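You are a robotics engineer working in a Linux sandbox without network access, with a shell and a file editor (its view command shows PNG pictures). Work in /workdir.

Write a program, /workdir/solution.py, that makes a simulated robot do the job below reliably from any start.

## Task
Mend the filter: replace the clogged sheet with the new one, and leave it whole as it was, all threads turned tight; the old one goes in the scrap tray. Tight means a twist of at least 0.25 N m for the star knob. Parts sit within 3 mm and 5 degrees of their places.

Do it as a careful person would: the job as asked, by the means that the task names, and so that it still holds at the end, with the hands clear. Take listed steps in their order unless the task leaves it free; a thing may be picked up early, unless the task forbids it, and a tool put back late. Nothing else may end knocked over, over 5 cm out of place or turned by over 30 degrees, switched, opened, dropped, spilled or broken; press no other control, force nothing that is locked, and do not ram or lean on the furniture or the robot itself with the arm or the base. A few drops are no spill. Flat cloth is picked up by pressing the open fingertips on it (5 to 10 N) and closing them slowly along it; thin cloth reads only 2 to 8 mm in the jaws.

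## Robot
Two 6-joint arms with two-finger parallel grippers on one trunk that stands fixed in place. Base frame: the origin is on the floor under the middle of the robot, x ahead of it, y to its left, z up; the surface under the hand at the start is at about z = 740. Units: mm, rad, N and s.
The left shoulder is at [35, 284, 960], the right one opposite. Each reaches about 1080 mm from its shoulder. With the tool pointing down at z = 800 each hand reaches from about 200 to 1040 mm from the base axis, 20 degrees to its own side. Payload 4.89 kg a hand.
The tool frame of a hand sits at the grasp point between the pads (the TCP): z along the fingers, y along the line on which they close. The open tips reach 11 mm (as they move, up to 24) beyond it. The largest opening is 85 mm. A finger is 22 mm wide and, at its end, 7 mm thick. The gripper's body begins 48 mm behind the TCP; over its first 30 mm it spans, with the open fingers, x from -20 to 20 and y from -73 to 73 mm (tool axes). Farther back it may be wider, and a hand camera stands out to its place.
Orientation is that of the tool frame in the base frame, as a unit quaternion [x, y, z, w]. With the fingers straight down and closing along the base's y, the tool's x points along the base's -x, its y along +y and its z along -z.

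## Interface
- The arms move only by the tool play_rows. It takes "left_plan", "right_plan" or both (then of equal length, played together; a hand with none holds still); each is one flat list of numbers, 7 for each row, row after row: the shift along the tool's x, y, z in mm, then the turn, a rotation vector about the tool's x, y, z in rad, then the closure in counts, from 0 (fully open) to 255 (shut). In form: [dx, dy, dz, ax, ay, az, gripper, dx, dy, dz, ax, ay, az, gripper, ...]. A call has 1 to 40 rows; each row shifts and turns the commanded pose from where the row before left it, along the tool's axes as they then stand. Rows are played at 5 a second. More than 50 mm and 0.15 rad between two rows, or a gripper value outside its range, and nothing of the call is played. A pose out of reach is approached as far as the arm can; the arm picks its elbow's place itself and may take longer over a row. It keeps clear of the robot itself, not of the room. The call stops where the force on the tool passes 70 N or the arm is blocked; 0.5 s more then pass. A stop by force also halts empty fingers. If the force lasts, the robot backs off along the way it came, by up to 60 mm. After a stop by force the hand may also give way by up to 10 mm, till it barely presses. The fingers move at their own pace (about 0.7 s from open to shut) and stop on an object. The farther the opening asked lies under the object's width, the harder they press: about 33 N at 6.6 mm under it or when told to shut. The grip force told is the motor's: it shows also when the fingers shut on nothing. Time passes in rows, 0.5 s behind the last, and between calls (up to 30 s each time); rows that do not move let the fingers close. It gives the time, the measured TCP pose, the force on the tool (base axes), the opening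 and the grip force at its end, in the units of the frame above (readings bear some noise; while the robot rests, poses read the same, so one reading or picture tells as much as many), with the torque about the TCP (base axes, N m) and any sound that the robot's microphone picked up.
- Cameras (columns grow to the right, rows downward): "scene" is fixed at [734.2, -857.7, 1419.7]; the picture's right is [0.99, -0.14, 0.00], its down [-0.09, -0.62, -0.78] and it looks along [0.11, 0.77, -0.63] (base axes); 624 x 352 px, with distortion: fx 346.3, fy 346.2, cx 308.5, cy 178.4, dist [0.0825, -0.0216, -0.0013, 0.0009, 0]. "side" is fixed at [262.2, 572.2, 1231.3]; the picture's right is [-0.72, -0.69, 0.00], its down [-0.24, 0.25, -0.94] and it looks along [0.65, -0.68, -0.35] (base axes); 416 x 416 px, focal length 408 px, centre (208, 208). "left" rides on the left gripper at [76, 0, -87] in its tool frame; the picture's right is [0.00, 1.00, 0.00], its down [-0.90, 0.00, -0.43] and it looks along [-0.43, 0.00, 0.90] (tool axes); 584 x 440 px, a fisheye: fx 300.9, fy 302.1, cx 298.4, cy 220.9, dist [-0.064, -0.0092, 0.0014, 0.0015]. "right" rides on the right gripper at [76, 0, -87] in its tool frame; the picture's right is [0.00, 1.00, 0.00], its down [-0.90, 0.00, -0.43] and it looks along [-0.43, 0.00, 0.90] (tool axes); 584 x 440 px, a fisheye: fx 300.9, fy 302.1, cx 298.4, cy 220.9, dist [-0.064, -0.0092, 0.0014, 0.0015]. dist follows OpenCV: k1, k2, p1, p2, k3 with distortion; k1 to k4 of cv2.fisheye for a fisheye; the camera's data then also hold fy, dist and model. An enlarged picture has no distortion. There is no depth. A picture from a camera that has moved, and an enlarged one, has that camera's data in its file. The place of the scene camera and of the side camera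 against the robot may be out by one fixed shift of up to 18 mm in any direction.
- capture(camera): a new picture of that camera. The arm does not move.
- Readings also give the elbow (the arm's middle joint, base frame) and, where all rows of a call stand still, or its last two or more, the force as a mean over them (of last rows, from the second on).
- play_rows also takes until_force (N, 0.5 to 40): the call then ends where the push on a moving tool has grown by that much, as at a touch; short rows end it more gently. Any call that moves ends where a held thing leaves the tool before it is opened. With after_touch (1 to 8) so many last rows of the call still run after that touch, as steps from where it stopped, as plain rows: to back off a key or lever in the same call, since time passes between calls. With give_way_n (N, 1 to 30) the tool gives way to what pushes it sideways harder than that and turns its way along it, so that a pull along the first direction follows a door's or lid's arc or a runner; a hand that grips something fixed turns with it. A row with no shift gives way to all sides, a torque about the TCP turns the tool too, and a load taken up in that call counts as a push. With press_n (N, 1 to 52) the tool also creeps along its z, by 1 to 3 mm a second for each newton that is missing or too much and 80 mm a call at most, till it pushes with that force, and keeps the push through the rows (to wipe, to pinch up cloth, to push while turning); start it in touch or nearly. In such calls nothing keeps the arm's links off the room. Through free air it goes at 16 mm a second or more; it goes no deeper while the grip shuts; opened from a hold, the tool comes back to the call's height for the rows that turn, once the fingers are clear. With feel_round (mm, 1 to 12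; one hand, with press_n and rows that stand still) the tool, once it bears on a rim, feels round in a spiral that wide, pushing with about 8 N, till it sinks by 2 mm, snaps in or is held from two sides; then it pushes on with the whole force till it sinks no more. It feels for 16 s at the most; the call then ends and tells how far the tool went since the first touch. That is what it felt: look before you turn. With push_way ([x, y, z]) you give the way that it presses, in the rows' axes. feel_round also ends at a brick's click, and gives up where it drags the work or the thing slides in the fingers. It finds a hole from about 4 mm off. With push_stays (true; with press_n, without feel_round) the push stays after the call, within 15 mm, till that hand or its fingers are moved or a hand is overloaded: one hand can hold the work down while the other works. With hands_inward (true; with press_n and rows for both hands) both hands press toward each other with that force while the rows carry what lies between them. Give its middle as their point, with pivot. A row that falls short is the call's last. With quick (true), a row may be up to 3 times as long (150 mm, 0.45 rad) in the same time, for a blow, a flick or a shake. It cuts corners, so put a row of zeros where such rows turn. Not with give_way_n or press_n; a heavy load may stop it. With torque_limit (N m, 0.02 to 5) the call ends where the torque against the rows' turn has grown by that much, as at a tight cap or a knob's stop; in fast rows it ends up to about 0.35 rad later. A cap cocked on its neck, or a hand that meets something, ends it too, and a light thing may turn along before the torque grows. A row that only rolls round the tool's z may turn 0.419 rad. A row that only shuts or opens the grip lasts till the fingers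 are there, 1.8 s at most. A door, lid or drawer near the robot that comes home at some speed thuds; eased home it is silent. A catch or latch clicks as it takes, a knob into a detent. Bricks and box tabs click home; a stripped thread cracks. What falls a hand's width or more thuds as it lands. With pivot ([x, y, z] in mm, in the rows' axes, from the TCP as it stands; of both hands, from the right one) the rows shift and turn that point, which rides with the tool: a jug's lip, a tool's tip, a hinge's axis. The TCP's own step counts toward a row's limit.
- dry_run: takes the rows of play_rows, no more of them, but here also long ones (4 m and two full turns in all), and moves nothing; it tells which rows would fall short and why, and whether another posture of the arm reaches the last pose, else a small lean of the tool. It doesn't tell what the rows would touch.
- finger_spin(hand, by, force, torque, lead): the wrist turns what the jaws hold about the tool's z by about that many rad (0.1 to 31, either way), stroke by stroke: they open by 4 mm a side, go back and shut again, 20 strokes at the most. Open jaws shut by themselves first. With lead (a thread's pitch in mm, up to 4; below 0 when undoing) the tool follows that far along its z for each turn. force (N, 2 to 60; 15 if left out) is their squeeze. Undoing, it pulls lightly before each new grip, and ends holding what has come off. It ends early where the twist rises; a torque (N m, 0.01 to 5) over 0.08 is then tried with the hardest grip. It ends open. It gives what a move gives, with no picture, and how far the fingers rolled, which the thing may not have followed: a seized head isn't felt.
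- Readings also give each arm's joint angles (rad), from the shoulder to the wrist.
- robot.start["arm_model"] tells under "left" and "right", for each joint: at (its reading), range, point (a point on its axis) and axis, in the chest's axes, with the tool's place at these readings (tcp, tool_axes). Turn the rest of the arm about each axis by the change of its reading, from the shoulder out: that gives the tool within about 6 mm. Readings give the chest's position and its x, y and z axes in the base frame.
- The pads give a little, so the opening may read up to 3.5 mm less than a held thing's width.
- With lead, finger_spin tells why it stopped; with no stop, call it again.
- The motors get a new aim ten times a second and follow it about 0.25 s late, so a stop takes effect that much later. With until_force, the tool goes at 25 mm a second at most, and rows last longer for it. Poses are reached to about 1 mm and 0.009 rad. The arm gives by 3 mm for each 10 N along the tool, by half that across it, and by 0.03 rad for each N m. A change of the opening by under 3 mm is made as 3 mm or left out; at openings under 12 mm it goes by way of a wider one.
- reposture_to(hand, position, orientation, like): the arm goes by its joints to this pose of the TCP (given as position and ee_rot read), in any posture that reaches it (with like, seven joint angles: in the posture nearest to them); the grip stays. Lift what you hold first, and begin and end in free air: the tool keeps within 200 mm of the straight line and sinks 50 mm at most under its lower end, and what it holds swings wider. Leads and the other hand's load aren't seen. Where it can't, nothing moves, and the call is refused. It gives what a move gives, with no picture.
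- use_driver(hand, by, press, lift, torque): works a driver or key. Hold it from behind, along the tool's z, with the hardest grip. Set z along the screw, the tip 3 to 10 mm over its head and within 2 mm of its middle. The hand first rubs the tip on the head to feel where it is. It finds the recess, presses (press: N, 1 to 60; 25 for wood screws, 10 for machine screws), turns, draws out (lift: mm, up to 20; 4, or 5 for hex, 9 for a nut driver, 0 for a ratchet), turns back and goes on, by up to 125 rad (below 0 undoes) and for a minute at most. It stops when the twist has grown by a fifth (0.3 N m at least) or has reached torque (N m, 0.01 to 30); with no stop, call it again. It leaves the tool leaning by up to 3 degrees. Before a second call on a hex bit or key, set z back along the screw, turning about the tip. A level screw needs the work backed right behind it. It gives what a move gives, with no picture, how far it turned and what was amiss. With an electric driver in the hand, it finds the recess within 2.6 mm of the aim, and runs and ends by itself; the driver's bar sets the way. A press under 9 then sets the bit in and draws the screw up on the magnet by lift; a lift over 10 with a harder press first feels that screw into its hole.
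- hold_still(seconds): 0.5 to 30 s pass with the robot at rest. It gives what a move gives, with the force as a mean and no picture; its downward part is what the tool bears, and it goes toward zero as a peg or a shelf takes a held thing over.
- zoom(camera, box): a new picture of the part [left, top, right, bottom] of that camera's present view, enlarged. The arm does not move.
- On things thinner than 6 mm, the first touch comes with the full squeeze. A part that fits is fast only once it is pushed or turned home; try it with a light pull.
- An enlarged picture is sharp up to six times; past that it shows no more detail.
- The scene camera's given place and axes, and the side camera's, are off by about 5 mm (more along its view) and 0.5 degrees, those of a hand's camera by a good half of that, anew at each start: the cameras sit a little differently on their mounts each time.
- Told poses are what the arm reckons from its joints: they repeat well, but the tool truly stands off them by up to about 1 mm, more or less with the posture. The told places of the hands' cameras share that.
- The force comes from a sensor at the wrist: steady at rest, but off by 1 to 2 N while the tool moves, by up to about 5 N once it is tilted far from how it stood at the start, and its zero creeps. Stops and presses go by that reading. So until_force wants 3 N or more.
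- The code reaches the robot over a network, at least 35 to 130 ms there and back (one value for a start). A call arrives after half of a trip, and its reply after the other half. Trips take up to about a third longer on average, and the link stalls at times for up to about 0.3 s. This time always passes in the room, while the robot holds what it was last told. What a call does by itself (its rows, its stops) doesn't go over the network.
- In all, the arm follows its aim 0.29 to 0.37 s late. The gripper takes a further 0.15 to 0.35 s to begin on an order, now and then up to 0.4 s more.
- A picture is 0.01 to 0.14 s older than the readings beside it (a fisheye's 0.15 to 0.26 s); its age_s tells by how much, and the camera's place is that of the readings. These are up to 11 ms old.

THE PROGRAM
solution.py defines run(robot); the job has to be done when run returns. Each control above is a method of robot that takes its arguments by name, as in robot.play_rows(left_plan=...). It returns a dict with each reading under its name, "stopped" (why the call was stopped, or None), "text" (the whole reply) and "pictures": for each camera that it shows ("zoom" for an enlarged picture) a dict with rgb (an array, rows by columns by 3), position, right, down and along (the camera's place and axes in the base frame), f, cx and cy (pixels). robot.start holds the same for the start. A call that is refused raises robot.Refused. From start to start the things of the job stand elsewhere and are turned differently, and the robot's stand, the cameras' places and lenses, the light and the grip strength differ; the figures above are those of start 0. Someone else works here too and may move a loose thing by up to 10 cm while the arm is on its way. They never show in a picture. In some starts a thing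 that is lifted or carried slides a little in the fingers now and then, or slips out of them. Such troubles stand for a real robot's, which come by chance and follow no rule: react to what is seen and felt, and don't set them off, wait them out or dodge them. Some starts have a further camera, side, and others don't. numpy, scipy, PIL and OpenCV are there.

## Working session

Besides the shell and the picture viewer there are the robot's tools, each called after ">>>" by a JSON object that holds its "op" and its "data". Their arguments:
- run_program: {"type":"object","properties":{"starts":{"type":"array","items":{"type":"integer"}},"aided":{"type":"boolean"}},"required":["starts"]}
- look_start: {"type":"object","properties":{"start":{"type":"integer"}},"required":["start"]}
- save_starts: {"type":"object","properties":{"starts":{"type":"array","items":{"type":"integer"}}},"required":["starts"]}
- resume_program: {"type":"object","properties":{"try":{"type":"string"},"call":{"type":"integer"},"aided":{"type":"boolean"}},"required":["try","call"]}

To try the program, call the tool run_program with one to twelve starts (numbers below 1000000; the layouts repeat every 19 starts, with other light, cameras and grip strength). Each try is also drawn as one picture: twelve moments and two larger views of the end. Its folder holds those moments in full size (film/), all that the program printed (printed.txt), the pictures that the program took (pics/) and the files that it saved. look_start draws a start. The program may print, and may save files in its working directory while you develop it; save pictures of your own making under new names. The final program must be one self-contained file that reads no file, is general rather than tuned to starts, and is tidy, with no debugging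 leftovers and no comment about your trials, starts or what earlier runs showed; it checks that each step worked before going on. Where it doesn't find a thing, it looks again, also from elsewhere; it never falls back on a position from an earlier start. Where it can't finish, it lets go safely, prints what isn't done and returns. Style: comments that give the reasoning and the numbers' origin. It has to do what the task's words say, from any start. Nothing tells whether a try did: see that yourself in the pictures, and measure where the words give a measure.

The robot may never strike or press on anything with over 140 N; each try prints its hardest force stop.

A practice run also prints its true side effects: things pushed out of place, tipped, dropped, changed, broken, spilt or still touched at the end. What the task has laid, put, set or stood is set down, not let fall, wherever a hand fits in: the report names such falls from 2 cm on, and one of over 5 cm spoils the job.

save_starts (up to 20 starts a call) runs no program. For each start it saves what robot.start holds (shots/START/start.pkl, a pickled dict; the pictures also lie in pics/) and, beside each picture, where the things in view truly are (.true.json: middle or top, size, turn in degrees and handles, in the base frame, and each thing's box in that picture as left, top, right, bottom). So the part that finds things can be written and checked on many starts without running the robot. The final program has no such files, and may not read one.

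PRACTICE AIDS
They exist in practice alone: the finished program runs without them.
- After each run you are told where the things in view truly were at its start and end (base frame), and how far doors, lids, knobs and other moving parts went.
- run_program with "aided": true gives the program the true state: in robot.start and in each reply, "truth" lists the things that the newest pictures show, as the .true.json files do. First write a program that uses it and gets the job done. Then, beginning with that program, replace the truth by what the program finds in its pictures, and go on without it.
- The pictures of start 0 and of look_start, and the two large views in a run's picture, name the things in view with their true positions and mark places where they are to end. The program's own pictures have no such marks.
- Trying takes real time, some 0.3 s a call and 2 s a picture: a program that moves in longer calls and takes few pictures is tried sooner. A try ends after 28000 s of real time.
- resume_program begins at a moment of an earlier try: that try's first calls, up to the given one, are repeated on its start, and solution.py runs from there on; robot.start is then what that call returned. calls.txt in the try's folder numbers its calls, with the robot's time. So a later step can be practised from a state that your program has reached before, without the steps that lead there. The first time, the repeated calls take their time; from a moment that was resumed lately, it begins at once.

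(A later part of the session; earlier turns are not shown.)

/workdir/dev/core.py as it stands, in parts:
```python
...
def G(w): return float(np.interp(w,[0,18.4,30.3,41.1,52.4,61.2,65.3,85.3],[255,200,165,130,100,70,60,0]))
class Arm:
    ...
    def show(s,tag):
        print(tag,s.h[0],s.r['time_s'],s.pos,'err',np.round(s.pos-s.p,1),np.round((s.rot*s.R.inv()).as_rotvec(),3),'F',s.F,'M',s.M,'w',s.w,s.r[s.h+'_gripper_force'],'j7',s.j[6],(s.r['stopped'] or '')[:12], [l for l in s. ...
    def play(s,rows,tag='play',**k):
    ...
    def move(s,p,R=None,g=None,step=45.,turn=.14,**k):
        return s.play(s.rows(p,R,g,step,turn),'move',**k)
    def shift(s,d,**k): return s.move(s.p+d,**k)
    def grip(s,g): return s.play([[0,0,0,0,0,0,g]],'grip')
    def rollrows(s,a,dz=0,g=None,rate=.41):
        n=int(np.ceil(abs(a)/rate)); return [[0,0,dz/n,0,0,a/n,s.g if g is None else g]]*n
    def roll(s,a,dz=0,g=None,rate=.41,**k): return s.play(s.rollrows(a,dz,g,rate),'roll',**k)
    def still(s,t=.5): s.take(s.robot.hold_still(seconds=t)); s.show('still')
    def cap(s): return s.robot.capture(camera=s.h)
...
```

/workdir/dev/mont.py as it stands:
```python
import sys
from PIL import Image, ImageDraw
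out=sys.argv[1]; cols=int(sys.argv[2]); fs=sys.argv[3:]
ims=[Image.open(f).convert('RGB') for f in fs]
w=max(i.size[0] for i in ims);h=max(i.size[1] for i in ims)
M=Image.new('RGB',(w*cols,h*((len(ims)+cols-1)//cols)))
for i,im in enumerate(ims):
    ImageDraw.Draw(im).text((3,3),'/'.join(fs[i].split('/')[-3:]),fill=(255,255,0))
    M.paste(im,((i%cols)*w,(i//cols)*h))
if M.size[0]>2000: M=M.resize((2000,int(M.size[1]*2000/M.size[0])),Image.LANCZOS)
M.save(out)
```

View /tmp/m.png

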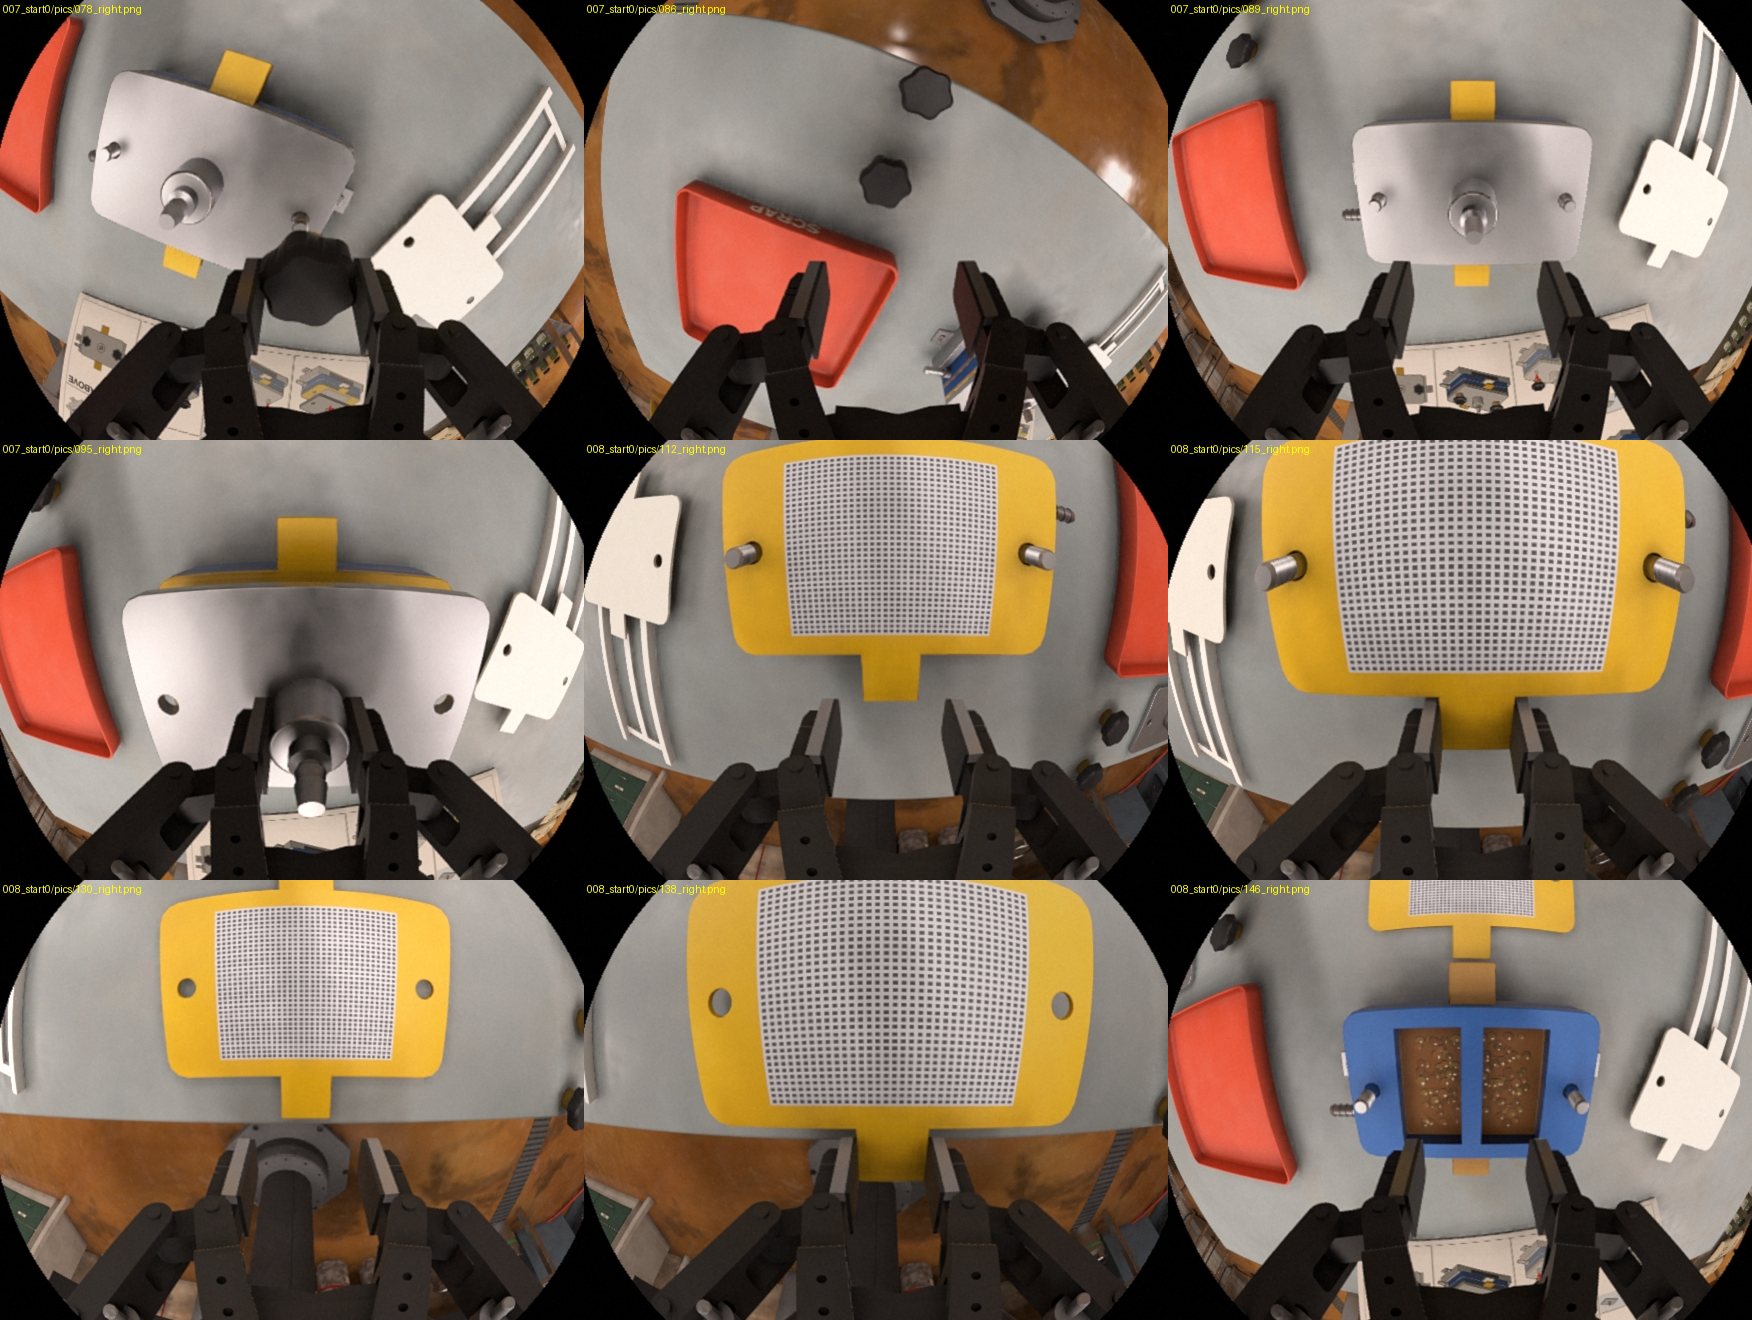

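View /tmp/m2.png

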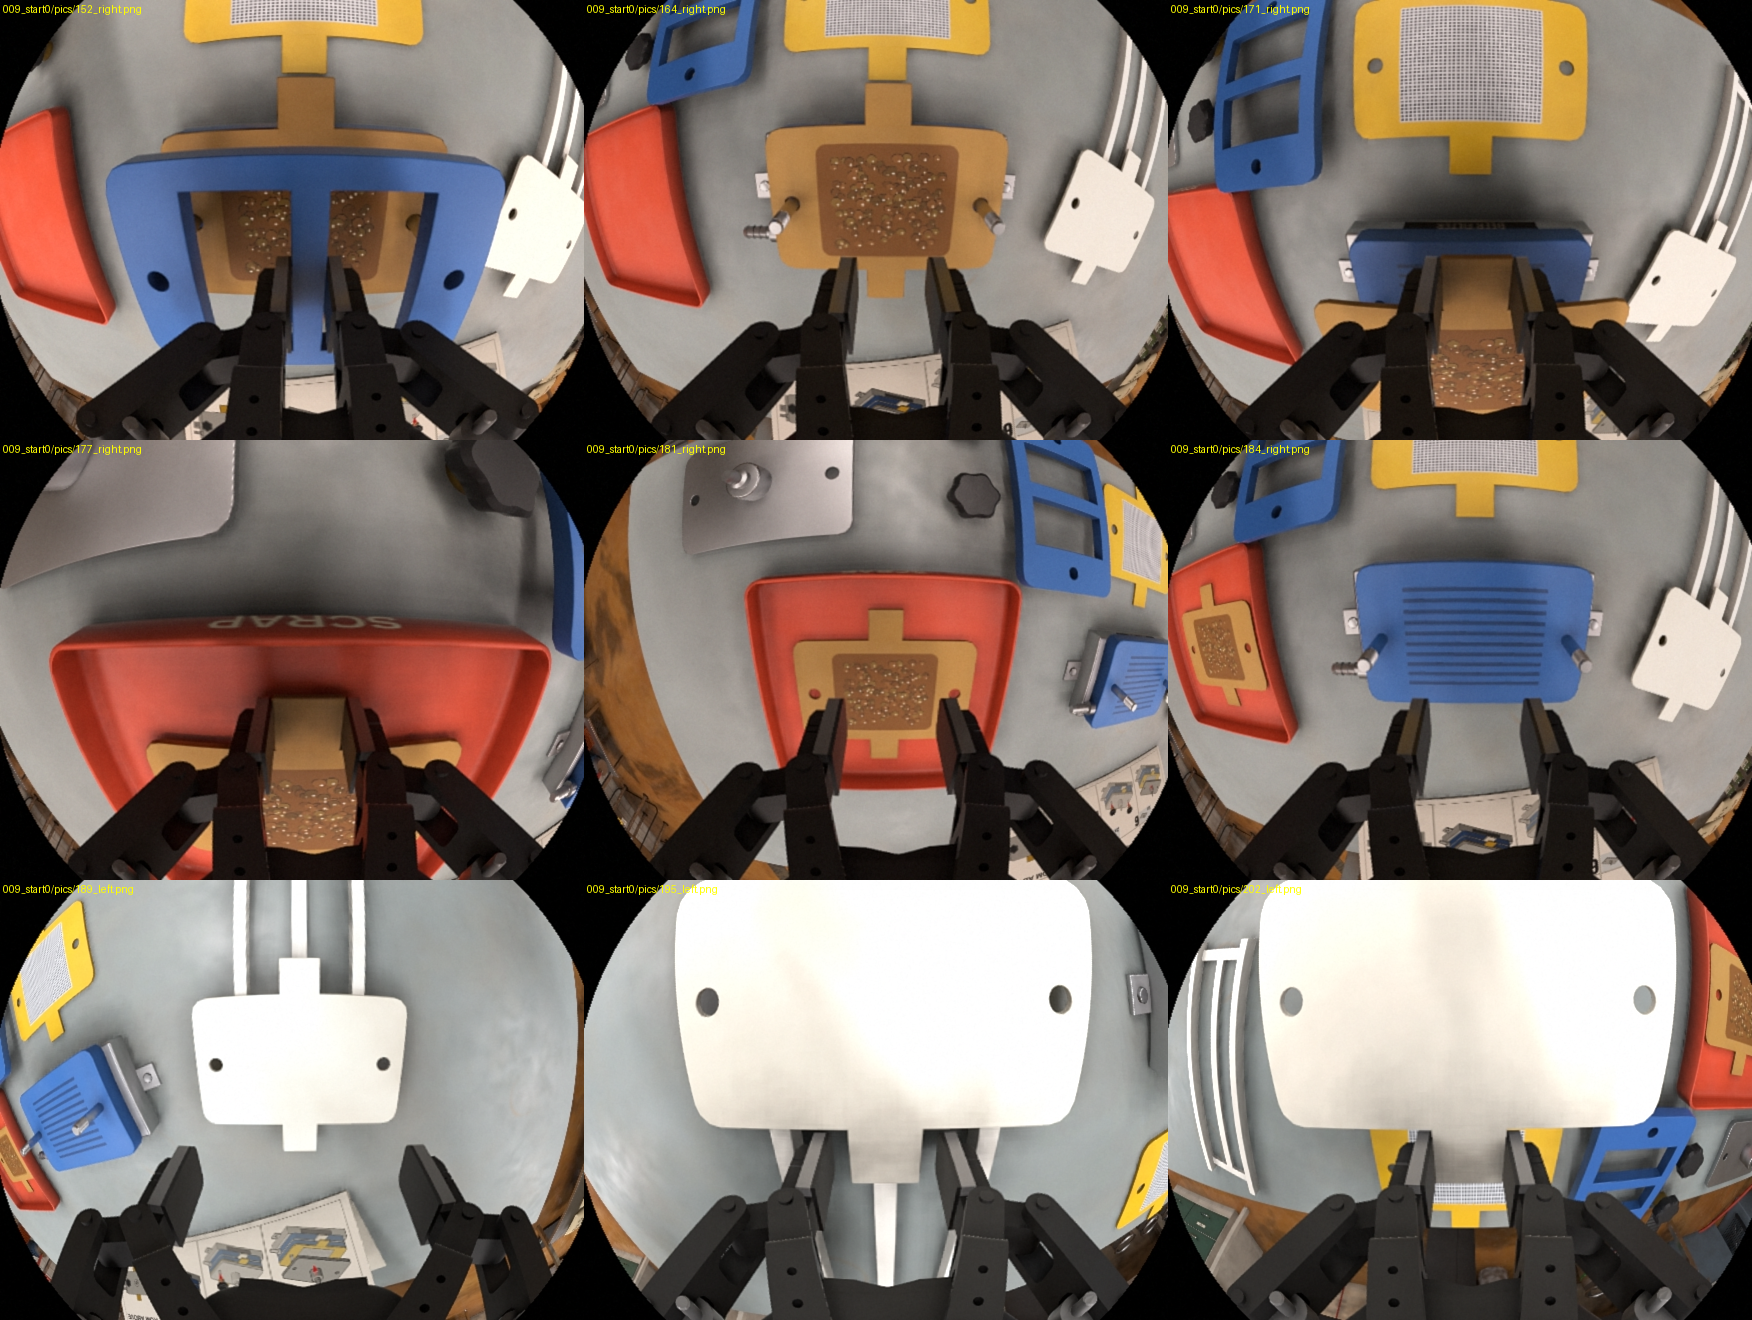

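```bash
cd /workdir; sed -n 68,84p runs/007_start0/calls.txt | cut -c1-220; cat dev/e4.py | head -60; grep -n "" runs/007_start0/printed.txt | sed -n 20,50p | cut -c1-230
```

```text
68 179.0 s play_rows
69 181.3 s play_rows
70 184.0 s play_rows
71 185.2 s hold_still
72 185.3 s capture
def unscrew(a,robot,x,y):
    a.move([x,y,905],tool(),g=G(56))
    a.roll(2.6-a.j[6])
    a.move([x,y,853],step=15)
    for i in range(10):
        a.play([[0,0,0,0,0,0,255]]+a.rollrows(-5.236,dz=-1.25,g=255),'turn')
        z=a.pos[2]; p=a.p.copy()
        if i>=5:
            a.shift([0,0,15],step=3,until_force=6); T(a.r,'knob')
            if not a.r['stopped']: break
        a.play([[0,0,0,0,0,0,G(56)]]+a.rollrows(5.236,g=G(56)),'back')
    else: raise Exception('stuck')
    a.shift([0,0,25])
def put(a,x,y,z):
    a.move([x,y,a.p[2]])
    a.move([x,y,z+12])
    a.move([x,y,z-10],step=3,until_force=4); a.still()
def run(robot):
    a=Arm(robot,'right'); t0=time.time()
    a.move([860,-118,930],tool()); a.cap()
    for y,px in ((-118,[620,-300]),(18,[700,-300])):
        unscrew(a,robot,860,y)
        a.roll(2.6)
        T(a.cap(),'knob')
        put(a,*px,776)
        a.grip(G(56))
        a.move([*px,905]);T(a.cap(),'knob')
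    a.move([860,-50,930],tool()); a.zoom([150,80,450,300]); a.cap()
    a.move([860,-50,845],step=15,g=G(50))
    a.grip(255)
    a.shift([0,0,30],step=3,until_force=25); a.still()
    T(a.cap())
    print('real',time.time()-t0)
20:turn r t 62.0 pos [ 859.7 -118.2  862.8] err [-0.5  0.   0.5] [-0.002  0.002 -0.006] F [-0.4 -0.4  0.1] M [ 0.01  0.02 -0.05] w 40.1 33.0 j7 -2.632  
21:move r t 63.2 pos [ 859.7 -118.2  862.8] err [ -0.5   0.  -14.5] [-0.002  0.002 -0.004] F [-0.9 -0.7 -2.5] M [ 0.05  0.04 -0.01] w 40.1 32.7 j7 -2.634 stopped in row 3 (right hand): the force on the tool changed by as much as w
22:    star knob [860.0, 18.0, 833.0] -90.0 0 [817.0, 850.0]
23:    star knob [860.0, -118.0, 842.0] -150.0 0 [826.0, 859.0]
24:back r t 67.4 pos [ 859.8 -118.3  863.2] err [ 0.1 -0.1  0.4] [-0.002  0.002  0.003] F [ 0.2  0.1 -0.3] M [-0.03  0.02  0.  ] w 55.8 0.0 j7 2.599  
25:turn r t 71.3 pos [ 860.1 -118.2  864.3] err [0.4 0.  0.3] [ 0.     0.002 -0.002] F [-0.2  0.  -0.4] M [-0.02 -0.03 -0.01] w 40.1 33.0 j7 -2.634  
26:move r t 73.1 pos [ 859.9 -118.3  879.5] err [ 0.2 -0.1  0.5] [ 0.     0.002 -0.002] F [-0.1  0.  -1.2] M [-0.02 -0.02 -0.01] w 40.1 32.8 j7 -2.634  
27:    star knob [860.0, 18.0, 833.0] -90.0 0 [817.0, 850.0]
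28:    star knob [860.0, -118.0, 858.0] 150.0 0 [842.0, 875.0]
29:move r t 74.0 pos [ 859.8 -118.2  904.3] err [0.1 0.  0.3] [ 0.     0.002 -0.002] F [-0.3  0.  -1.1] M [-0.02 -0.05 -0.01] w 40.1 32.5 j7 -2.634  
30:roll r t 76.2 pos [ 860.  -118.3  904.4] err [ 0.3 -0.1  0.4] [-0.002 -0.002  0.006] F [ 0.  -0.3 -0.9] M [ 0.02 -0.01 -0.01] w 40.1 31.9 j7 -0.04  
31:    star knob [860.0, 18.0, 833.0] -90.0 0 [817.0, 850.0]
32:    star knob [860.0, -118.0, 883.0] 1.0 0 [867.0, 900.0]
33:move r t 78.4 pos [ 619.8 -300.6  903.2] err [-0.2 -0.6 -0.8] [-0.003 -0.     0.006] F [ 0.1  0.3 -1. ] M [-0.05  0.02  0.01] w 40.1 32.7 j7 -0.271  
34:move r t 79.8 pos [ 621.  -300.4  787.6] err [ 1.  -0.4 -0.4] [-0.002 -0.002  0.006] F [-0.1  0.2 -0.5] M [-0.05 -0.01  0.02] w 40.1 32.3 j7 -0.271  
35:move r t 81.6 pos [ 621.6 -300.5  777.6] err [ 1.6 -0.5 11.6] [-0.002 -0.002  0.006] F [ 0.2 -0.2  1. ] M [ 0.   -0.01  0.02] w 40.1 33.0 j7 -0.271 stopped in row 6 (right hand): the force on the tool changed by as much as was 
36:still r t 82.7 pos [ 621.6 -300.5  777.6] err [0. 0. 0.] [0. 0. 0.] F [ 0.35 -0.19  0.29] M [-0.02  0.02  0.02] w 40.1 32.5 j7 -0.271  
37:grip r t 84.0 pos [ 621.6 -300.5  777.6] err [0. 0. 0.] [0. 0. 0.] F [ 0.21 -0.11  0.09] M [-0.01  0.06  0.02] w 55.8 0.0 j7 -0.271  
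38:move r t 85.4 pos [ 619.1 -300.1  905.4] err [-0.9 -0.1  0.4] [0. 0. 0.] F [-0.1 -0.3 -0.3] M [ 0.03  0.   -0.02] w 55.8 0.0 j7 -0.269  
39:    star knob [860.0, 18.0, 833.0] -90.0 0 [817.0, 850.0]
40:    star knob [621.0, -300.0, 756.0] 1.0 0 [740.0, 773.0]
41:move r t 88.1 pos [855.9  12.  905.2] err [-4.1 -6.   0.2] [ 0.006  0.002 -0.002] F [ 0.3 -0.4 -0.2] M [0.04 0.04 0.  ] w 55.8 0.0 j7 0.349  
42:roll r t 90.0 pos [855.8  11.6 905.7] err [-4.2 -6.4  0.7] [-0.    -0.004 -0.004] F [-0.1  0.  -0.3] M [-0.01 -0.03  0.  ] w 55.8 0.0 j7 2.604  
43:move r t 91.6 pos [856.3  12.2 853.8] err [-3.7 -5.8  0.8] [-0.003 -0.004 -0.004] F [-0.1  0.   0.3] M [-0.02 -0.02  0.01] w 55.8 0.1 j7 2.604  
44:turn r t 96.1 pos [856.2  18.1 854.4] err [-3.8  0.1  0.2] [0.018 0.003 0.   ] F [ 6.6 18.5 -0.3] M [0.26 0.26 0.04] w 39.4 32.6 j7 -2.634  
45:back r t 100.9 pos [856.3  11.9 854.5] err [-3.7 -6.1  0.3] [ 0.    -0.    -0.004] F [ 0.3 -0.3  0. ] M [0.03 0.04 0.  ] w 55.8 0.0 j7 2.602  
46:turn r t 104.9 pos [854.9  18.2 855.4] err [-5.1  0.2 -0.1] [0.014 0.005 0.   ] F [ 1.3 16.4  0. ] M [0.35 0.07 0.05] w 39.4 31.8 j7 -2.632  
47:back r t 109.7 pos [856.   11.5 855.6] err [-4.  -6.5  0.1] [ 0.003 -0.005  0.001] F [-0.1  0.2 -0.3] M [-0.04 -0.01  0.  ] w 56.4 0.0 j7 2.597  
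48:turn r t 113.8 pos [855.2  18.2 857.1] err [-4.8  0.2  0.4] [0.018 0.005 0.   ] F [ 1.2 15.8 -0.1] M [0.32 0.18 0.03] w 39.4 33.0 j7 -2.637  
49:back r t 119.1 pos [856.5  12.  857.2] err [-3.5 -6.   0.5] [ 0.    -0.    -0.004] F [ 0.3  0.3 -0.2] M [-0.05  0.03 -0.01] w 55.8 0.1 j7 2.602  
50:turn r t 123.4 pos [854.7  18.2 858.2] err [-5.3  0.2  0.2] [0.021 0.006 0.   ] F [-1.  16.5 -0.3] M [0.42 0.18 0.05] w 39.4 32.4 j7 -2.637  
```

```bash
cd /workdir; ls runs/007_start0/pics | grep png; sed -n 20,36p runs/007_start0/calls.txt
cat > dev/e9.py <<'E'
def K(a):
    for t in a.r.get('truth',[]):
        if 'knob' in t['name'] and 'centre' in t and t['centre'][1]<-60: print('      knob',t['centre'],t['yaw'],t['tilt'],{k:v for k,v in t.items() if k not in('name','centre','yaw','tilt','box','size','foot_top_z')})
def run(robot):
    a=Arm(robot,'right',255); a.R=Rot.from_euler('z',a.rot.as_euler('zyx')[0]*0)*a.R
    a.show('start')
    a.roll(-2.6-a.j[6]); 
    a.move([860,-118,875]); K(a)
    a.move([860,-118,855],step=2,until_force=4); K(a)
    a.still()
    # press and turn
    for i in range(9):
        a.play(a.rollrows(5.236,dz=0,g=255),'turn',press_n=5,torque_limit=.3); K(a)
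        if a.r['stopped']: print(a.r['text']); break
        a.play([[0,0,0,0,0,0,G(56)]]+a.rollrows(-5.236,g=G(56)),'back'); K(a)
        a.grip(255)
    a.still(); K(a)
    a.roll(.3,rate=.05,torque_limit=.3); print(a.r['text']); a.still(); K(a)
    a.grip(G(56)); a.shift([0,0,50]); a.cap()
E
cat dev/core.py dev/e9.py > solution.py
```

```text
000_left.png
000_right.png
000_scene.png
000_side.png
002_right.png
036_right.png
045_right.png
078_right.png
086_right.png
088_zoom.png
089_right.png
095_right.png
20 63.2 s play_rows
21 67.4 s play_rows
22 71.3 s play_rows
23 73.1 s play_rows
24 74.0 s play_rows
25 76.2 s play_rows
26 76.3 s capture
27 78.4 s play_rows
28 79.8 s play_rows
29 81.6 s play_rows
30 82.7 s hold_still
31 84.0 s play_rows
32 85.4 s play_rows
33 85.4 s capture
34 88.1 s play_rows
35 90.0 s play_rows
36 91.6 s play_rows
```

>>> {"op": "resume_program", "data": {"try": "007_start0", "call": 25, "aided": true}}

```text
start 0: the program ran to its end; ended at 161 s after 32 calls; force stops 0; side effects: none; picture: runs/012_start0/film.png
truly, at the start (base frame, mm): new sheet middle [886.0, 199.0, 758.0], turned -106.0 degrees; hop screen middle [860.0, -50.0, 806.0], turned -90.0 degrees; filter frame middle [860.0, -50.0, 797.0], turned -90.0 degrees; pressure plate middle [860.0, -50.0, 840.0], turned -90.0 degrees; star knob middle [860.0, 18.0, 833.0], turned -90.0 degrees; star knob middle [860.0, -118.0, 833.0], turned -90.0 degrees; clogged sheet middle [860.0, -50.0, 788.0], turned -90.0 degrees; scrap tray top [880.0, -370.0, 744.0], turned -90.0 degrees; scrap tray middle [880.0, -370.0, 755.0], turned -90.0 degrees
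truly, at the end (base frame, mm): new sheet middle [886.0, 199.0, 758.0], turned -106.0 degrees; hop screen middle [860.0, -50.0, 806.0], turned -90.0 degrees; filter frame middle [860.0, -50.0, 797.0], turned -90.0 degrees; pressure plate middle [860.0, -50.0, 840.0], turned -90.0 degrees; star knob middle [860.0, 18.0, 833.0], turned -90.0 degrees; star knob middle [860.0, -118.0, 833.0], turned 134.0 degrees; clogged sheet middle [860.0, -50.0, 788.0], turned -90.0 degrees; scrap tray top [880.0, -370.0, 744.0], turned -90.0 degrees; scrap tray middle [880.0, -370.0, 755.0], turned -90.0 degrees; leaflet middle [1172.0, 16.0, 873.0], turned -80.0 degrees; sheet rest middle [789.0, 227.0, 748.0], turned -106.0 degrees
.9, 1157.4]
left_ee_rot: [0.0, 1.0, 0.0, 0.0]
left_ft_force: [-0.4, -0.1, 0.7]
left_ft_torque: [0.03, -0.07, 0.0]
left_width: 85.3
left_gripper_force: 0.1
left_joint angles: [0.18, 0.009, 0.0, 1.525, 1.532, 1.571, 0.18]
left_elbow: [62.0, 412.0, 1385.1]
right_position: [860.0, -118.2, 839.6]
right_ee_rot: [-0.697, 0.718, -0.001, -0.001]
right_ft_force: [3.1, 0.2, -0.6]
right_ft_torque: [0.07, 0.31, -0.41]
right_width: 39.1
right_gripper_force: 32.8
right_joint angles: [0.204, 1.031, 0.0, 0.789, 1.82, 1.573, -1.337]
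right_elbow: [416.0, -339.1, 1177.9]
right joints allow a turn about the tool's z of: [4.363, -1.571]
chest position: [-0.0, -0.1, 959.9]
chest axes: [[1.0, 0.0, 0.0], [0.0, 1.0, 0.0], [0.0, 0.0, 1.0]]
stopped in row 4 (right hand): the torque grew by the amount asked; the commanded pose is now the measured one
still r 156.5 [ 860.  -118.2  839.6] err [0. 0. 0.] [ 0.003 -0.     0.027] F [ 0.03 -0.34  0.95] M [-0.1  -0.18 -0.33] w 39.1 33.1 j7 -1.365  
      knob [860.0, -118.0, 833.0] 135.0 0 {}
roll r 157.5 [ 860.  -118.2  839.6] err [0. 0. 0.] [0.003 0.    0.304] F [-1.   0.  -0.2] M [ 0.06 -0.82 -0.41] w 39.1 32.8 j7 -1.342 stopped in r 
time_s: 157.5
left_position: [523.3, 199.9, 1157.4]
left_ee_rot: [0.0, 1.0, 0.0, 0.0]
left_ft_force: [-0.4, -0.3, 0.7]
left_ft_torque: [0.05, -0.07, -0.02]
left_width: 85.3
left_gripper_force: 0.1
left_joint angles: [0.18, 0.009, 0.0, 1.525, 1.534, 1.571, 0.18]
left_elbow: [62.0, 412.0, 1385.1]
right_position: [860.0, -118.2, 839.6]
right_ee_rot: [-0.698, 0.716, 0.0, 0.0]
right_ft_force: [-1.0, 0.0, -0.2]
right_ft_torque: [0.06, -0.82, -0.41]
right_width: 39.1
right_gripper_force: 32.8
right_joint angles: [0.202, 1.031, 0.0, 0.789, 1.82, 1.571, -1.342]
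right_elbow: [415.8, -339.9, 1178.1]
right joints allow a turn about the tool's z of: [4.363, -1.571]
chest position: [-0.0, -0.1, 959.9]
chest axes: [[1.0, 0.0, 0.0], [0.0, 1.0, 0.0], [0.0, 0.0, 1.0]]
stopped in row 3 (right hand): the torque grew by the amount asked; the commanded pose is now the measured one
still r 158.5 [ 860.  -118.2  839.6] err [0. 0. 0.] [0.    0.    0.011] F [-0.31  0.08  0.49] M [ 0.15 -0.63 -0.05] w 39.1 32.6 j7 -1.353  
      knob [860.0, -118.0, 833.0] 134.0 0 {}
grip r 160.1 [ 860.  -118.2  839.6] err [0. 0. 0.] [0.   0.   0.02] F [-0.16 -0.2  -0.08] M [ 0.02 -0.04  0.  ] w 56.1 0.0 j7 -1.363  
move r 161.2 [ 860.  -118.4  889.6] err [ 0.  -0.2  0. ] [0.   0.   0.02] F [ 0.   0.2 -0.2] M [-0.04  0.   -0.02] w 56.1 0.1 j7 -1.363
```

```bash
cd /workdir; grep -v -E "^(left|right|chest|time)" runs/012_start0/printed.txt | cut -c1-330
```

```text
start r 76.2 [ 860.  -118.1  904.4] err [0. 0. 0.] [0. 0. 0.] F [ 0.  -0.3 -0.9] M [ 0.02 -0.01 -0.01] w 40.1 32.4 j7 -0.04  
roll r 78.3 [ 860.  -118.2  904.2] err [ 0.  -0.1 -0.2] [ 0.     0.001 -0.007] F [ 0.1  0.2 -0.9] M [-0.06  0.01  0.01] w 40.1 32.9 j7 -2.594  
move r 79.3 [ 859.9 -118.4  874.8] err [-0.1 -0.4 -0.2] [ 0.     0.001 -0.007] F [ 0.  -0.5 -0.9] M [0.04 0.   0.02] w 40.1 32.2 j7 -2.594  
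      knob [860.0, -118.0, 854.0] 148.0 0 {}
move r 81.5 [ 860.  -117.9  863.6] err [0.  0.1 8.6] [ 0.002  0.    -0.009] F [-0.3  0.   0.5] M [ 0.04 -0.01  0.01] w 40.1 32.8 j7 -2.594 stopped in r 
      knob [860.0, -118.0, 842.0] 148.0 0 {}
still r 82.5 [ 860.  -117.9  863.6] err [0. 0. 0.] [ 0.     0.001 -0.007] F [-0.08 -0.12  0.11] M [ 0.03 -0.01  0.01] w 40.1 32.1 j7 -2.594  
turn r 86.3 [ 860.  -118.2  862.4] err [ 0.  -0.3 -1.2] [ 0.002  0.    -0.005] F [-0.9 -0.2  3.8] M [-0.02  0.01  0.06] w 40.1 32.5 j7 2.641  
      knob [860.0, -118.0, 841.0] -152.0 0 {}
back r 90.7 [ 860.2 -118.2  860.1] err [ 0.2  0.  -2.3] [-0.002  0.002 -0.001] F [-0.2 -0.3 -0.3] M [ 0.01 -0.04  0.01] w 55.8 0.0 j7 -2.594  
      knob [860.0, -118.0, 841.0] -152.0 0 {}
grip r 93.3 [ 860.2 -118.1  860.3] err [ 0.2  0.1 -2.1] [-0.002  0.002 -0.003] F [-0.27 -0.16  0.01] M [ 0.   -0.04 -0.01] w 40.1 32.6 j7 -2.594  
turn r 97.0 [ 860.1 -118.   858.8] err [ 0.1  0.2 -3.6] [-0.003  0.001 -0.001] F [-0.3  0.2  3.9] M [-0.03  0.05  0.05] w 40.1 32.9 j7 2.642  
      knob [860.0, -118.0, 840.0] -92.0 0 {}
back r 101.1 [ 859.8 -118.2  856.5] err [-0.3 -0.2 -2.3] [ 0.003 -0.001  0.001] F [ 0.2 -0.5  0. ] M [0.05 0.03 0.  ] w 56.4 0.0 j7 -2.595  
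      knob [860.0, -118.0, 840.0] -93.0 0 {}
grip r 103.1 [ 859.9 -118.   856.8] err [-0.2  0.  -2. ] [ 0.003 -0.001  0.001] F [ 0.43 -0.22  0.04] M [0.04 0.06 0.  ] w 39.4 32.3 j7 -2.595  
turn r 106.9 [ 859.9 -118.5  855.7] err [-0.2 -0.5 -3.1] [ 0.004 -0.     0.004] F [-1.5 -0.7  4.8] M [0.03 0.02 0.04] w 39.4 32.5 j7 2.637  
      knob [860.0, -118.0, 839.0] -33.0 0 {}
back r 111.2 [ 859.8 -118.4  852.9] err [-0.1  0.1 -2.8] [-0.004  0.002 -0.005] F [ 0.2 -0.3 -0.3] M [0.02 0.02 0.01] w 56.4 0.0 j7 -2.594  
      knob [860.0, -118.0, 839.0] -33.0 0 {}
grip r 113.5 [ 859.9 -118.1  853.2] err [ 0.   0.4 -2.5] [-0.002  0.001 -0.005] F [ 0.18  0.13 -0.06] M [-0.02  0.02  0.02] w 39.4 32.7 j7 -2.594  
turn r 117.2 [ 859.8 -118.6  852. ] err [-0.1 -0.1 -3.7] [-0.004  0.    -0.002] F [-0.5 -0.3  3.9] M [0.02 0.09 0.05] w 39.4 32.8 j7 2.639  
      knob [860.0, -118.0, 837.0] 28.0 0 {}
back r 121.6 [ 860.1 -118.5  849.2] err [ 0.3  0.1 -2.8] [ 0.003 -0.001  0.003] F [0.1 0.1 0. ] M [-0.03  0.    0.  ] w 56.4 0.0 j7 -2.599  
      knob [860.0, -118.0, 837.0] 27.0 0 {}
grip r 123.8 [ 860.2 -118.4  849.4] err [ 0.4  0.2 -2.6] [ 0.002 -0.003  0.003] F [-0.04  0.15  0.25] M [-0.01 -0.04 -0.01] w 39.4 33.0 j7 -2.599  
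turn r 127.6 [ 860.3 -118.   848.2] err [ 0.5  0.6 -3.8] [ 0.003 -0.003 -0.003] F [-0.7 -0.3  3.7] M [-0.02  0.01  0.05] w 39.4 33.1 j7 2.639  
      knob [860.0, -118.0, 836.0] 87.0 0 {}
back r 131.7 [ 860.1 -118.3  845.7] err [-0.2 -0.3 -2.5] [-0.004  0.005 -0.001] F [0.  0.  0.1] M [-0.01  0.    0.01] w 56.4 0.0 j7 -2.594  
      knob [860.0, -118.0, 836.0] 87.0 0 {}
grip r 133.8 [ 860.2 -118.3  845.9] err [-0.1 -0.3 -2.3] [-0.004  0.005 -0.001] F [-0.12 -0.15  0.24] M [ 0.01 -0.01  0.  ] w 39.4 32.9 j7 -2.594  
turn r 137.6 [ 860.2 -118.1  844.6] err [-0.1 -0.1 -3.6] [-0.003  0.001 -0.002] F [-3.6  2.9  5.8] M [-0.02 -0.06  0.04] w 39.4 32.5 j7 2.642  
      knob [860.0, -118.0, 835.0] 147.0 0 {}
back r 142.4 [ 860.1 -118.   842.1] err [-0.1  0.1 -2.5] [0.004 0.    0.001] F [ 0.2 -0.3 -0.5] M [0.02 0.02 0.  ] w 56.1 0.1 j7 -2.595  
      knob [860.0, -118.0, 835.0] 146.0 0 {}
grip r 144.4 [ 860.  -118.   842.1] err [-0.2  0.1 -2.5] [0.004 0.    0.003] F [-0.03 -0.29 -0.13] M [ 0.11 -0.02 -0.05] w 39.1 32.4 j7 -2.595  
turn r 148.2 [ 860.2 -118.3  840.6] err [ 0.  -0.2 -4. ] [0.004 0.001 0.002] F [-1.7  3.3  3.8] M [-0.5  -0.28  0.03] w 39.1 32.6 j7 2.639  
      knob [860.0, -118.0, 834.0] -154.0 0 {}
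back r 152.2 [ 859.9 -118.2  838.4] err [-0.3  0.1 -2.2] [-0.003  0.004  0.005] F [-0.2  0.2 -0.5] M [-0.05 -0.03  0.01] w 56.1 0.0 j7 -2.601  
      knob [860.0, -118.0, 834.0] -154.0 0 {}
grip r 153.7 [ 860.  -118.1  839.7] err [-0.2  0.2 -0.9] [-0.002  0.001  0.005] F [-0.61 -0.22  1.49] M [-0.24 -0.11  0.  ] w 39.1 33.0 j7 -2.601  
turn r 155.4 [ 860.  -118.2  839.6] err [-0.2  0.1 -1. ] [-0.003 -0.001 -2.305] F [ 3.1  0.2 -0.6] M [ 0.07  0.31 -0.41] w 39.1 32.8 j7 -1.337 stopped in r 
      knob [860.0, -118.0, 833.0] 134.0 0 {}
stopped in row 4 (right hand): the torque grew by the amount asked; the commanded pose is now the measured one
still r 156.5 [ 860.  -118.2  839.6] err [0. 0. 0.] [ 0.003 -0.     0.027] F [ 0.03 -0.34  0.95] M [-0.1  -0.18 -0.33] w 39.1 33.1 j7 -1.365  
      knob [860.0, -118.0, 833.0] 135.0 0 {}
roll r 157.5 [ 860.  -118.2  839.6] err [0. 0. 0.] [0.003 0.    0.304] F [-1.   0.  -0.2] M [ 0.06 -0.82 -0.41] w 39.1 32.8 j7 -1.342 stopped in r 
stopped in row 3 (right hand): the torque grew by the amount asked; the commanded pose is now the measured one
still r 158.5 [ 860.  -118.2  839.6] err [0. 0. 0.] [0.    0.    0.011] F [-0.31  0.08  0.49] M [ 0.15 -0.63 -0.05] w 39.1 32.6 j7 -1.353  
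      knob [860.0, -118.0, 833.0] 134.0 0 {}
grip r 160.1 [ 860.  -118.2  839.6] err [0. 0. 0.] [0.   0.   0.02] F [-0.16 -0.2  -0.08] M [ 0.02 -0.04  0.  ] w 56.1 0.0 j7 -1.363  
move r 161.2 [ 860.  -118.4  889.6] err [ 0.  -0.2  0. ] [0.   0.   0.02] F [ 0.   0.2 -0.2] M [-0.04  0.   -0.02] w 56.1 0.1 j7 -1.363  
```

```bash
cd /workdir; tail -9 runs/012_start0/calls.txt
cat > dev/e10.py <<'E'
def K(a):
    for t in a.r.get('truth',[]):
        if 'knob' in t['name'] and 'centre' in t and t['centre'][1]<-60: return t['centre'][2],t['yaw']
def run(robot):
    a=Arm(robot,'right',G(56)); a.show=lambda t:None
    a.move([860,-118,853]); a.grip(255)
    def p(tag):
        a.still(); print(tag,'j7',a.j[6],'M',a.M,'w',a.w,K(a),[l[:80] for l in a.r['text'].split('\n') if 'sound' in l or 'heard' in l])
    p('gripped')
    for i in range(5): a.roll(-.02,rate=.02); p('undo')
    for i in range(30):
        a.roll(.03,rate=.03); s=[l[:80] for l in a.r['text'].split('\n')[1:] if not l.startswith(('left','right','chest'))]; p('do'+str(s))
    a.grip(G(56)); a.shift([0,0,50])
E
cat dev/core.py dev/e10.py > solution.py
```

```text
49 152.2 s play_rows
50 153.7 s play_rows
51 155.4 s play_rows
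52 156.5 s hold_still
53 157.5 s play_rows
54 158.5 s hold_still
55 160.1 s play_rows
56 161.2 s play_rows
57 161.3 s capture
```

>>> {"op": "resume_program", "data": {"try": "012_start0", "call": 56, "aided": true}}

```text
start 0: the program ran to its end; ended at 242 s after 75 calls; force stops 0; side effects: none; picture: runs/013_start0/film.png
truly, at the start (base frame, mm): new sheet middle [886.0, 199.0, 758.0], turned -106.0 degrees; hop screen middle [860.0, -50.0, 806.0], turned -90.0 degrees; filter frame middle [860.0, -50.0, 797.0], turned -90.0 degrees; pressure plate middle [860.0, -50.0, 840.0], turned -90.0 degrees; star knob middle [860.0, 18.0, 833.0], turned -90.0 degrees; star knob middle [860.0, -118.0, 833.0], turned -90.0 degrees; clogged sheet middle [860.0, -50.0, 788.0], turned -90.0 degrees; scrap tray top [880.0, -370.0, 744.0], turned -90.0 degrees; scrap tray middle [880.0, -370.0, 755.0], turned -90.0 degrees
truly, at the end (base frame, mm): new sheet middle [886.0, 199.0, 758.0], turned -106.0 degrees; hop screen middle [860.0, -50.0, 806.0], turned -90.0 degrees; filter frame middle [860.0, -50.0, 797.0], turned -90.0 degrees; pressure plate middle [860.0, -50.0, 840.0], turned -90.0 degrees; star knob middle [860.0, 18.0, 833.0], turned -90.0 degrees; star knob middle [860.0, -118.0, 833.0], turned 114.0 degrees; clogged sheet middle [860.0, -50.0, 788.0], turned -90.0 degrees; scrap tray top [880.0, -370.0, 744.0], turned -90.0 degrees; scrap tray middle [880.0, -370.0, 755.0], turned -90.0 degrees; leaflet middle [1172.0, 16.0, 873.0], turned -80.0 degrees; sheet rest middle [789.0, 227.0, 748.0], turned -106.0 degrees
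gripped j7 -1.363 M [-0.15 -0.47 -0.06] w 39.4 (833.0, 134.0) []
undo j7 -1.374 M [-0.33  0.17 -0.22] w 39.4 (833.0, 135.0) []
undo j7 -1.396 M [-0.15  0.63 -0.1 ] w 39.4 (833.0, 136.0) []
undo j7 -1.419 M [-0.29  0.48 -0.16] w 39.4 (833.0, 137.0) []
undo j7 -1.433 M [-0.26  0.99 -0.1 ] w 39.4 (833.0, 138.0) []
undo j7 -1.457 M [ 0.31 -0.91 -0.12] w 39.4 (833.0, 139.0) []
do[] j7 -1.435 M [ 0.11 -0.51  0.06] w 39.4 (833.0, 138.0) []
do[] j7 -1.407 M [ 0.04 -0.94  0.06] w 39.4 (833.0, 137.0) []
do[] j7 -1.377 M [0.02 0.77 0.29] w 39.4 (833.0, 136.0) []
do[] j7 -1.347 M [-0.18 -0.81  0.11] w 39.4 (833.0, 134.0) []
do[] j7 -1.318 M [ 0.14 -0.31  0.26] w 39.4 (833.0, 133.0) []
do[] j7 -1.29 M [ 0.21 -0.3   0.29] w 39.4 (833.0, 132.0) []
do[] j7 -1.265 M [-0.04  0.66  0.45] w 39.4 (833.0, 131.0) []
do[] j7 -1.232 M [ 0.08 -0.32  0.33] w 39.4 (833.0, 129.0) []
do[] j7 -1.208 M [0.17 0.83 0.56] w 40.1 (833.0, 128.0) []
do[] j7 -1.176 M [ 0.05 -0.5   0.27] w 40.1 (833.0, 127.0) []
do[] j7 -1.147 M [ 0.03 -0.33  0.35] w 40.1 (833.0, 125.0) []
do[] j7 -1.117 M [0.21 0.19 0.42] w 40.1 (833.0, 124.0) []
do[] j7 -1.087 M [-0.02 -0.44  0.37] w 40.1 (833.0, 123.0) []
do[] j7 -1.059 M [0.4  0.49 0.52] w 40.1 (833.0, 122.0) []
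do[] j7 -1.03 M [-0.48 -0.64  0.59] w 40.5 (833.0, 121.0) []
do[] j7 -1.002 M [0.24 0.62 0.67] w 40.5 (833.0, 120.0) []
do[] j7 -0.97 M [0.25 0.41 0.64] w 40.5 (833.0, 119.0) []
do[] j7 -0.942 M [-0.37 -0.35  0.78] w 40.5 (833.0, 119.0) []
do[] j7 -0.913 M [0.06 0.32 0.81] w 40.8 (833.0, 118.0) []
do[] j7 -0.88 M [0.29 0.55 0.6 ] w 40.8 (833.0, 118.0) []
do[] j7 -0.852 M [-0.4  -0.59  0.62] w 40.8 (833.0, 117.0) []
do[] j7 -0.819 M [0.16 0.49 0.8 ] w 40.8 (833.0, 117.0) []
do[] j7 -0.782 M [-0.26 -0.21  0.55] w 40.8 (833.0, 116.0) []
do[] j7 -0.757 M [-0.37 -0.85  0.33] w 40.8 (833.0, 116.0) []
do[] j7 -0.726 M [-0.56 -0.93  0.26] w 40.8 (833.0, 115.0) []
do[] j7 -0.7 M [-0.47 -0.71  0.51] w 40.8 (833.0, 115.0) []
do[] j7 -0.663 M [0.36 0.78 0.35] w 40.8 (833.0, 115.0) []
do[] j7 -0.634 M [0.25 0.3  0.4 ] w 40.8 (833.0, 114.0) []
do[] j7 -0.602 M [0.32 0.65 0.37] w 40.5 (833.0, 114.0) []
do[] j7 -0.572 M [-0.19 -0.33  0.16] w 40.5 (833.0, 114.0) []
```

```bash
cd /workdir; python3 dev/mont.py /tmp/m.png 5 $(for i in 1 3 4 5 6 7 8 9 10 11 12 13 14 15 16 17 18; do ls shots/$i/pics/*left.png; done) runs/011_start{3,7,13}/pics/009_right.png
```

```text
Traceback (most recent call last):
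  File "/workdir/dev/mont.py", line 4, in <module>
    ims=[Image.open(f).convert('RGB') for f in fs]
         ~~~~~~~~~~^^^
FileNotFoundError: [Errno 2] No such file or directory: 'runs/011_start3/pics/009_right.png'
```

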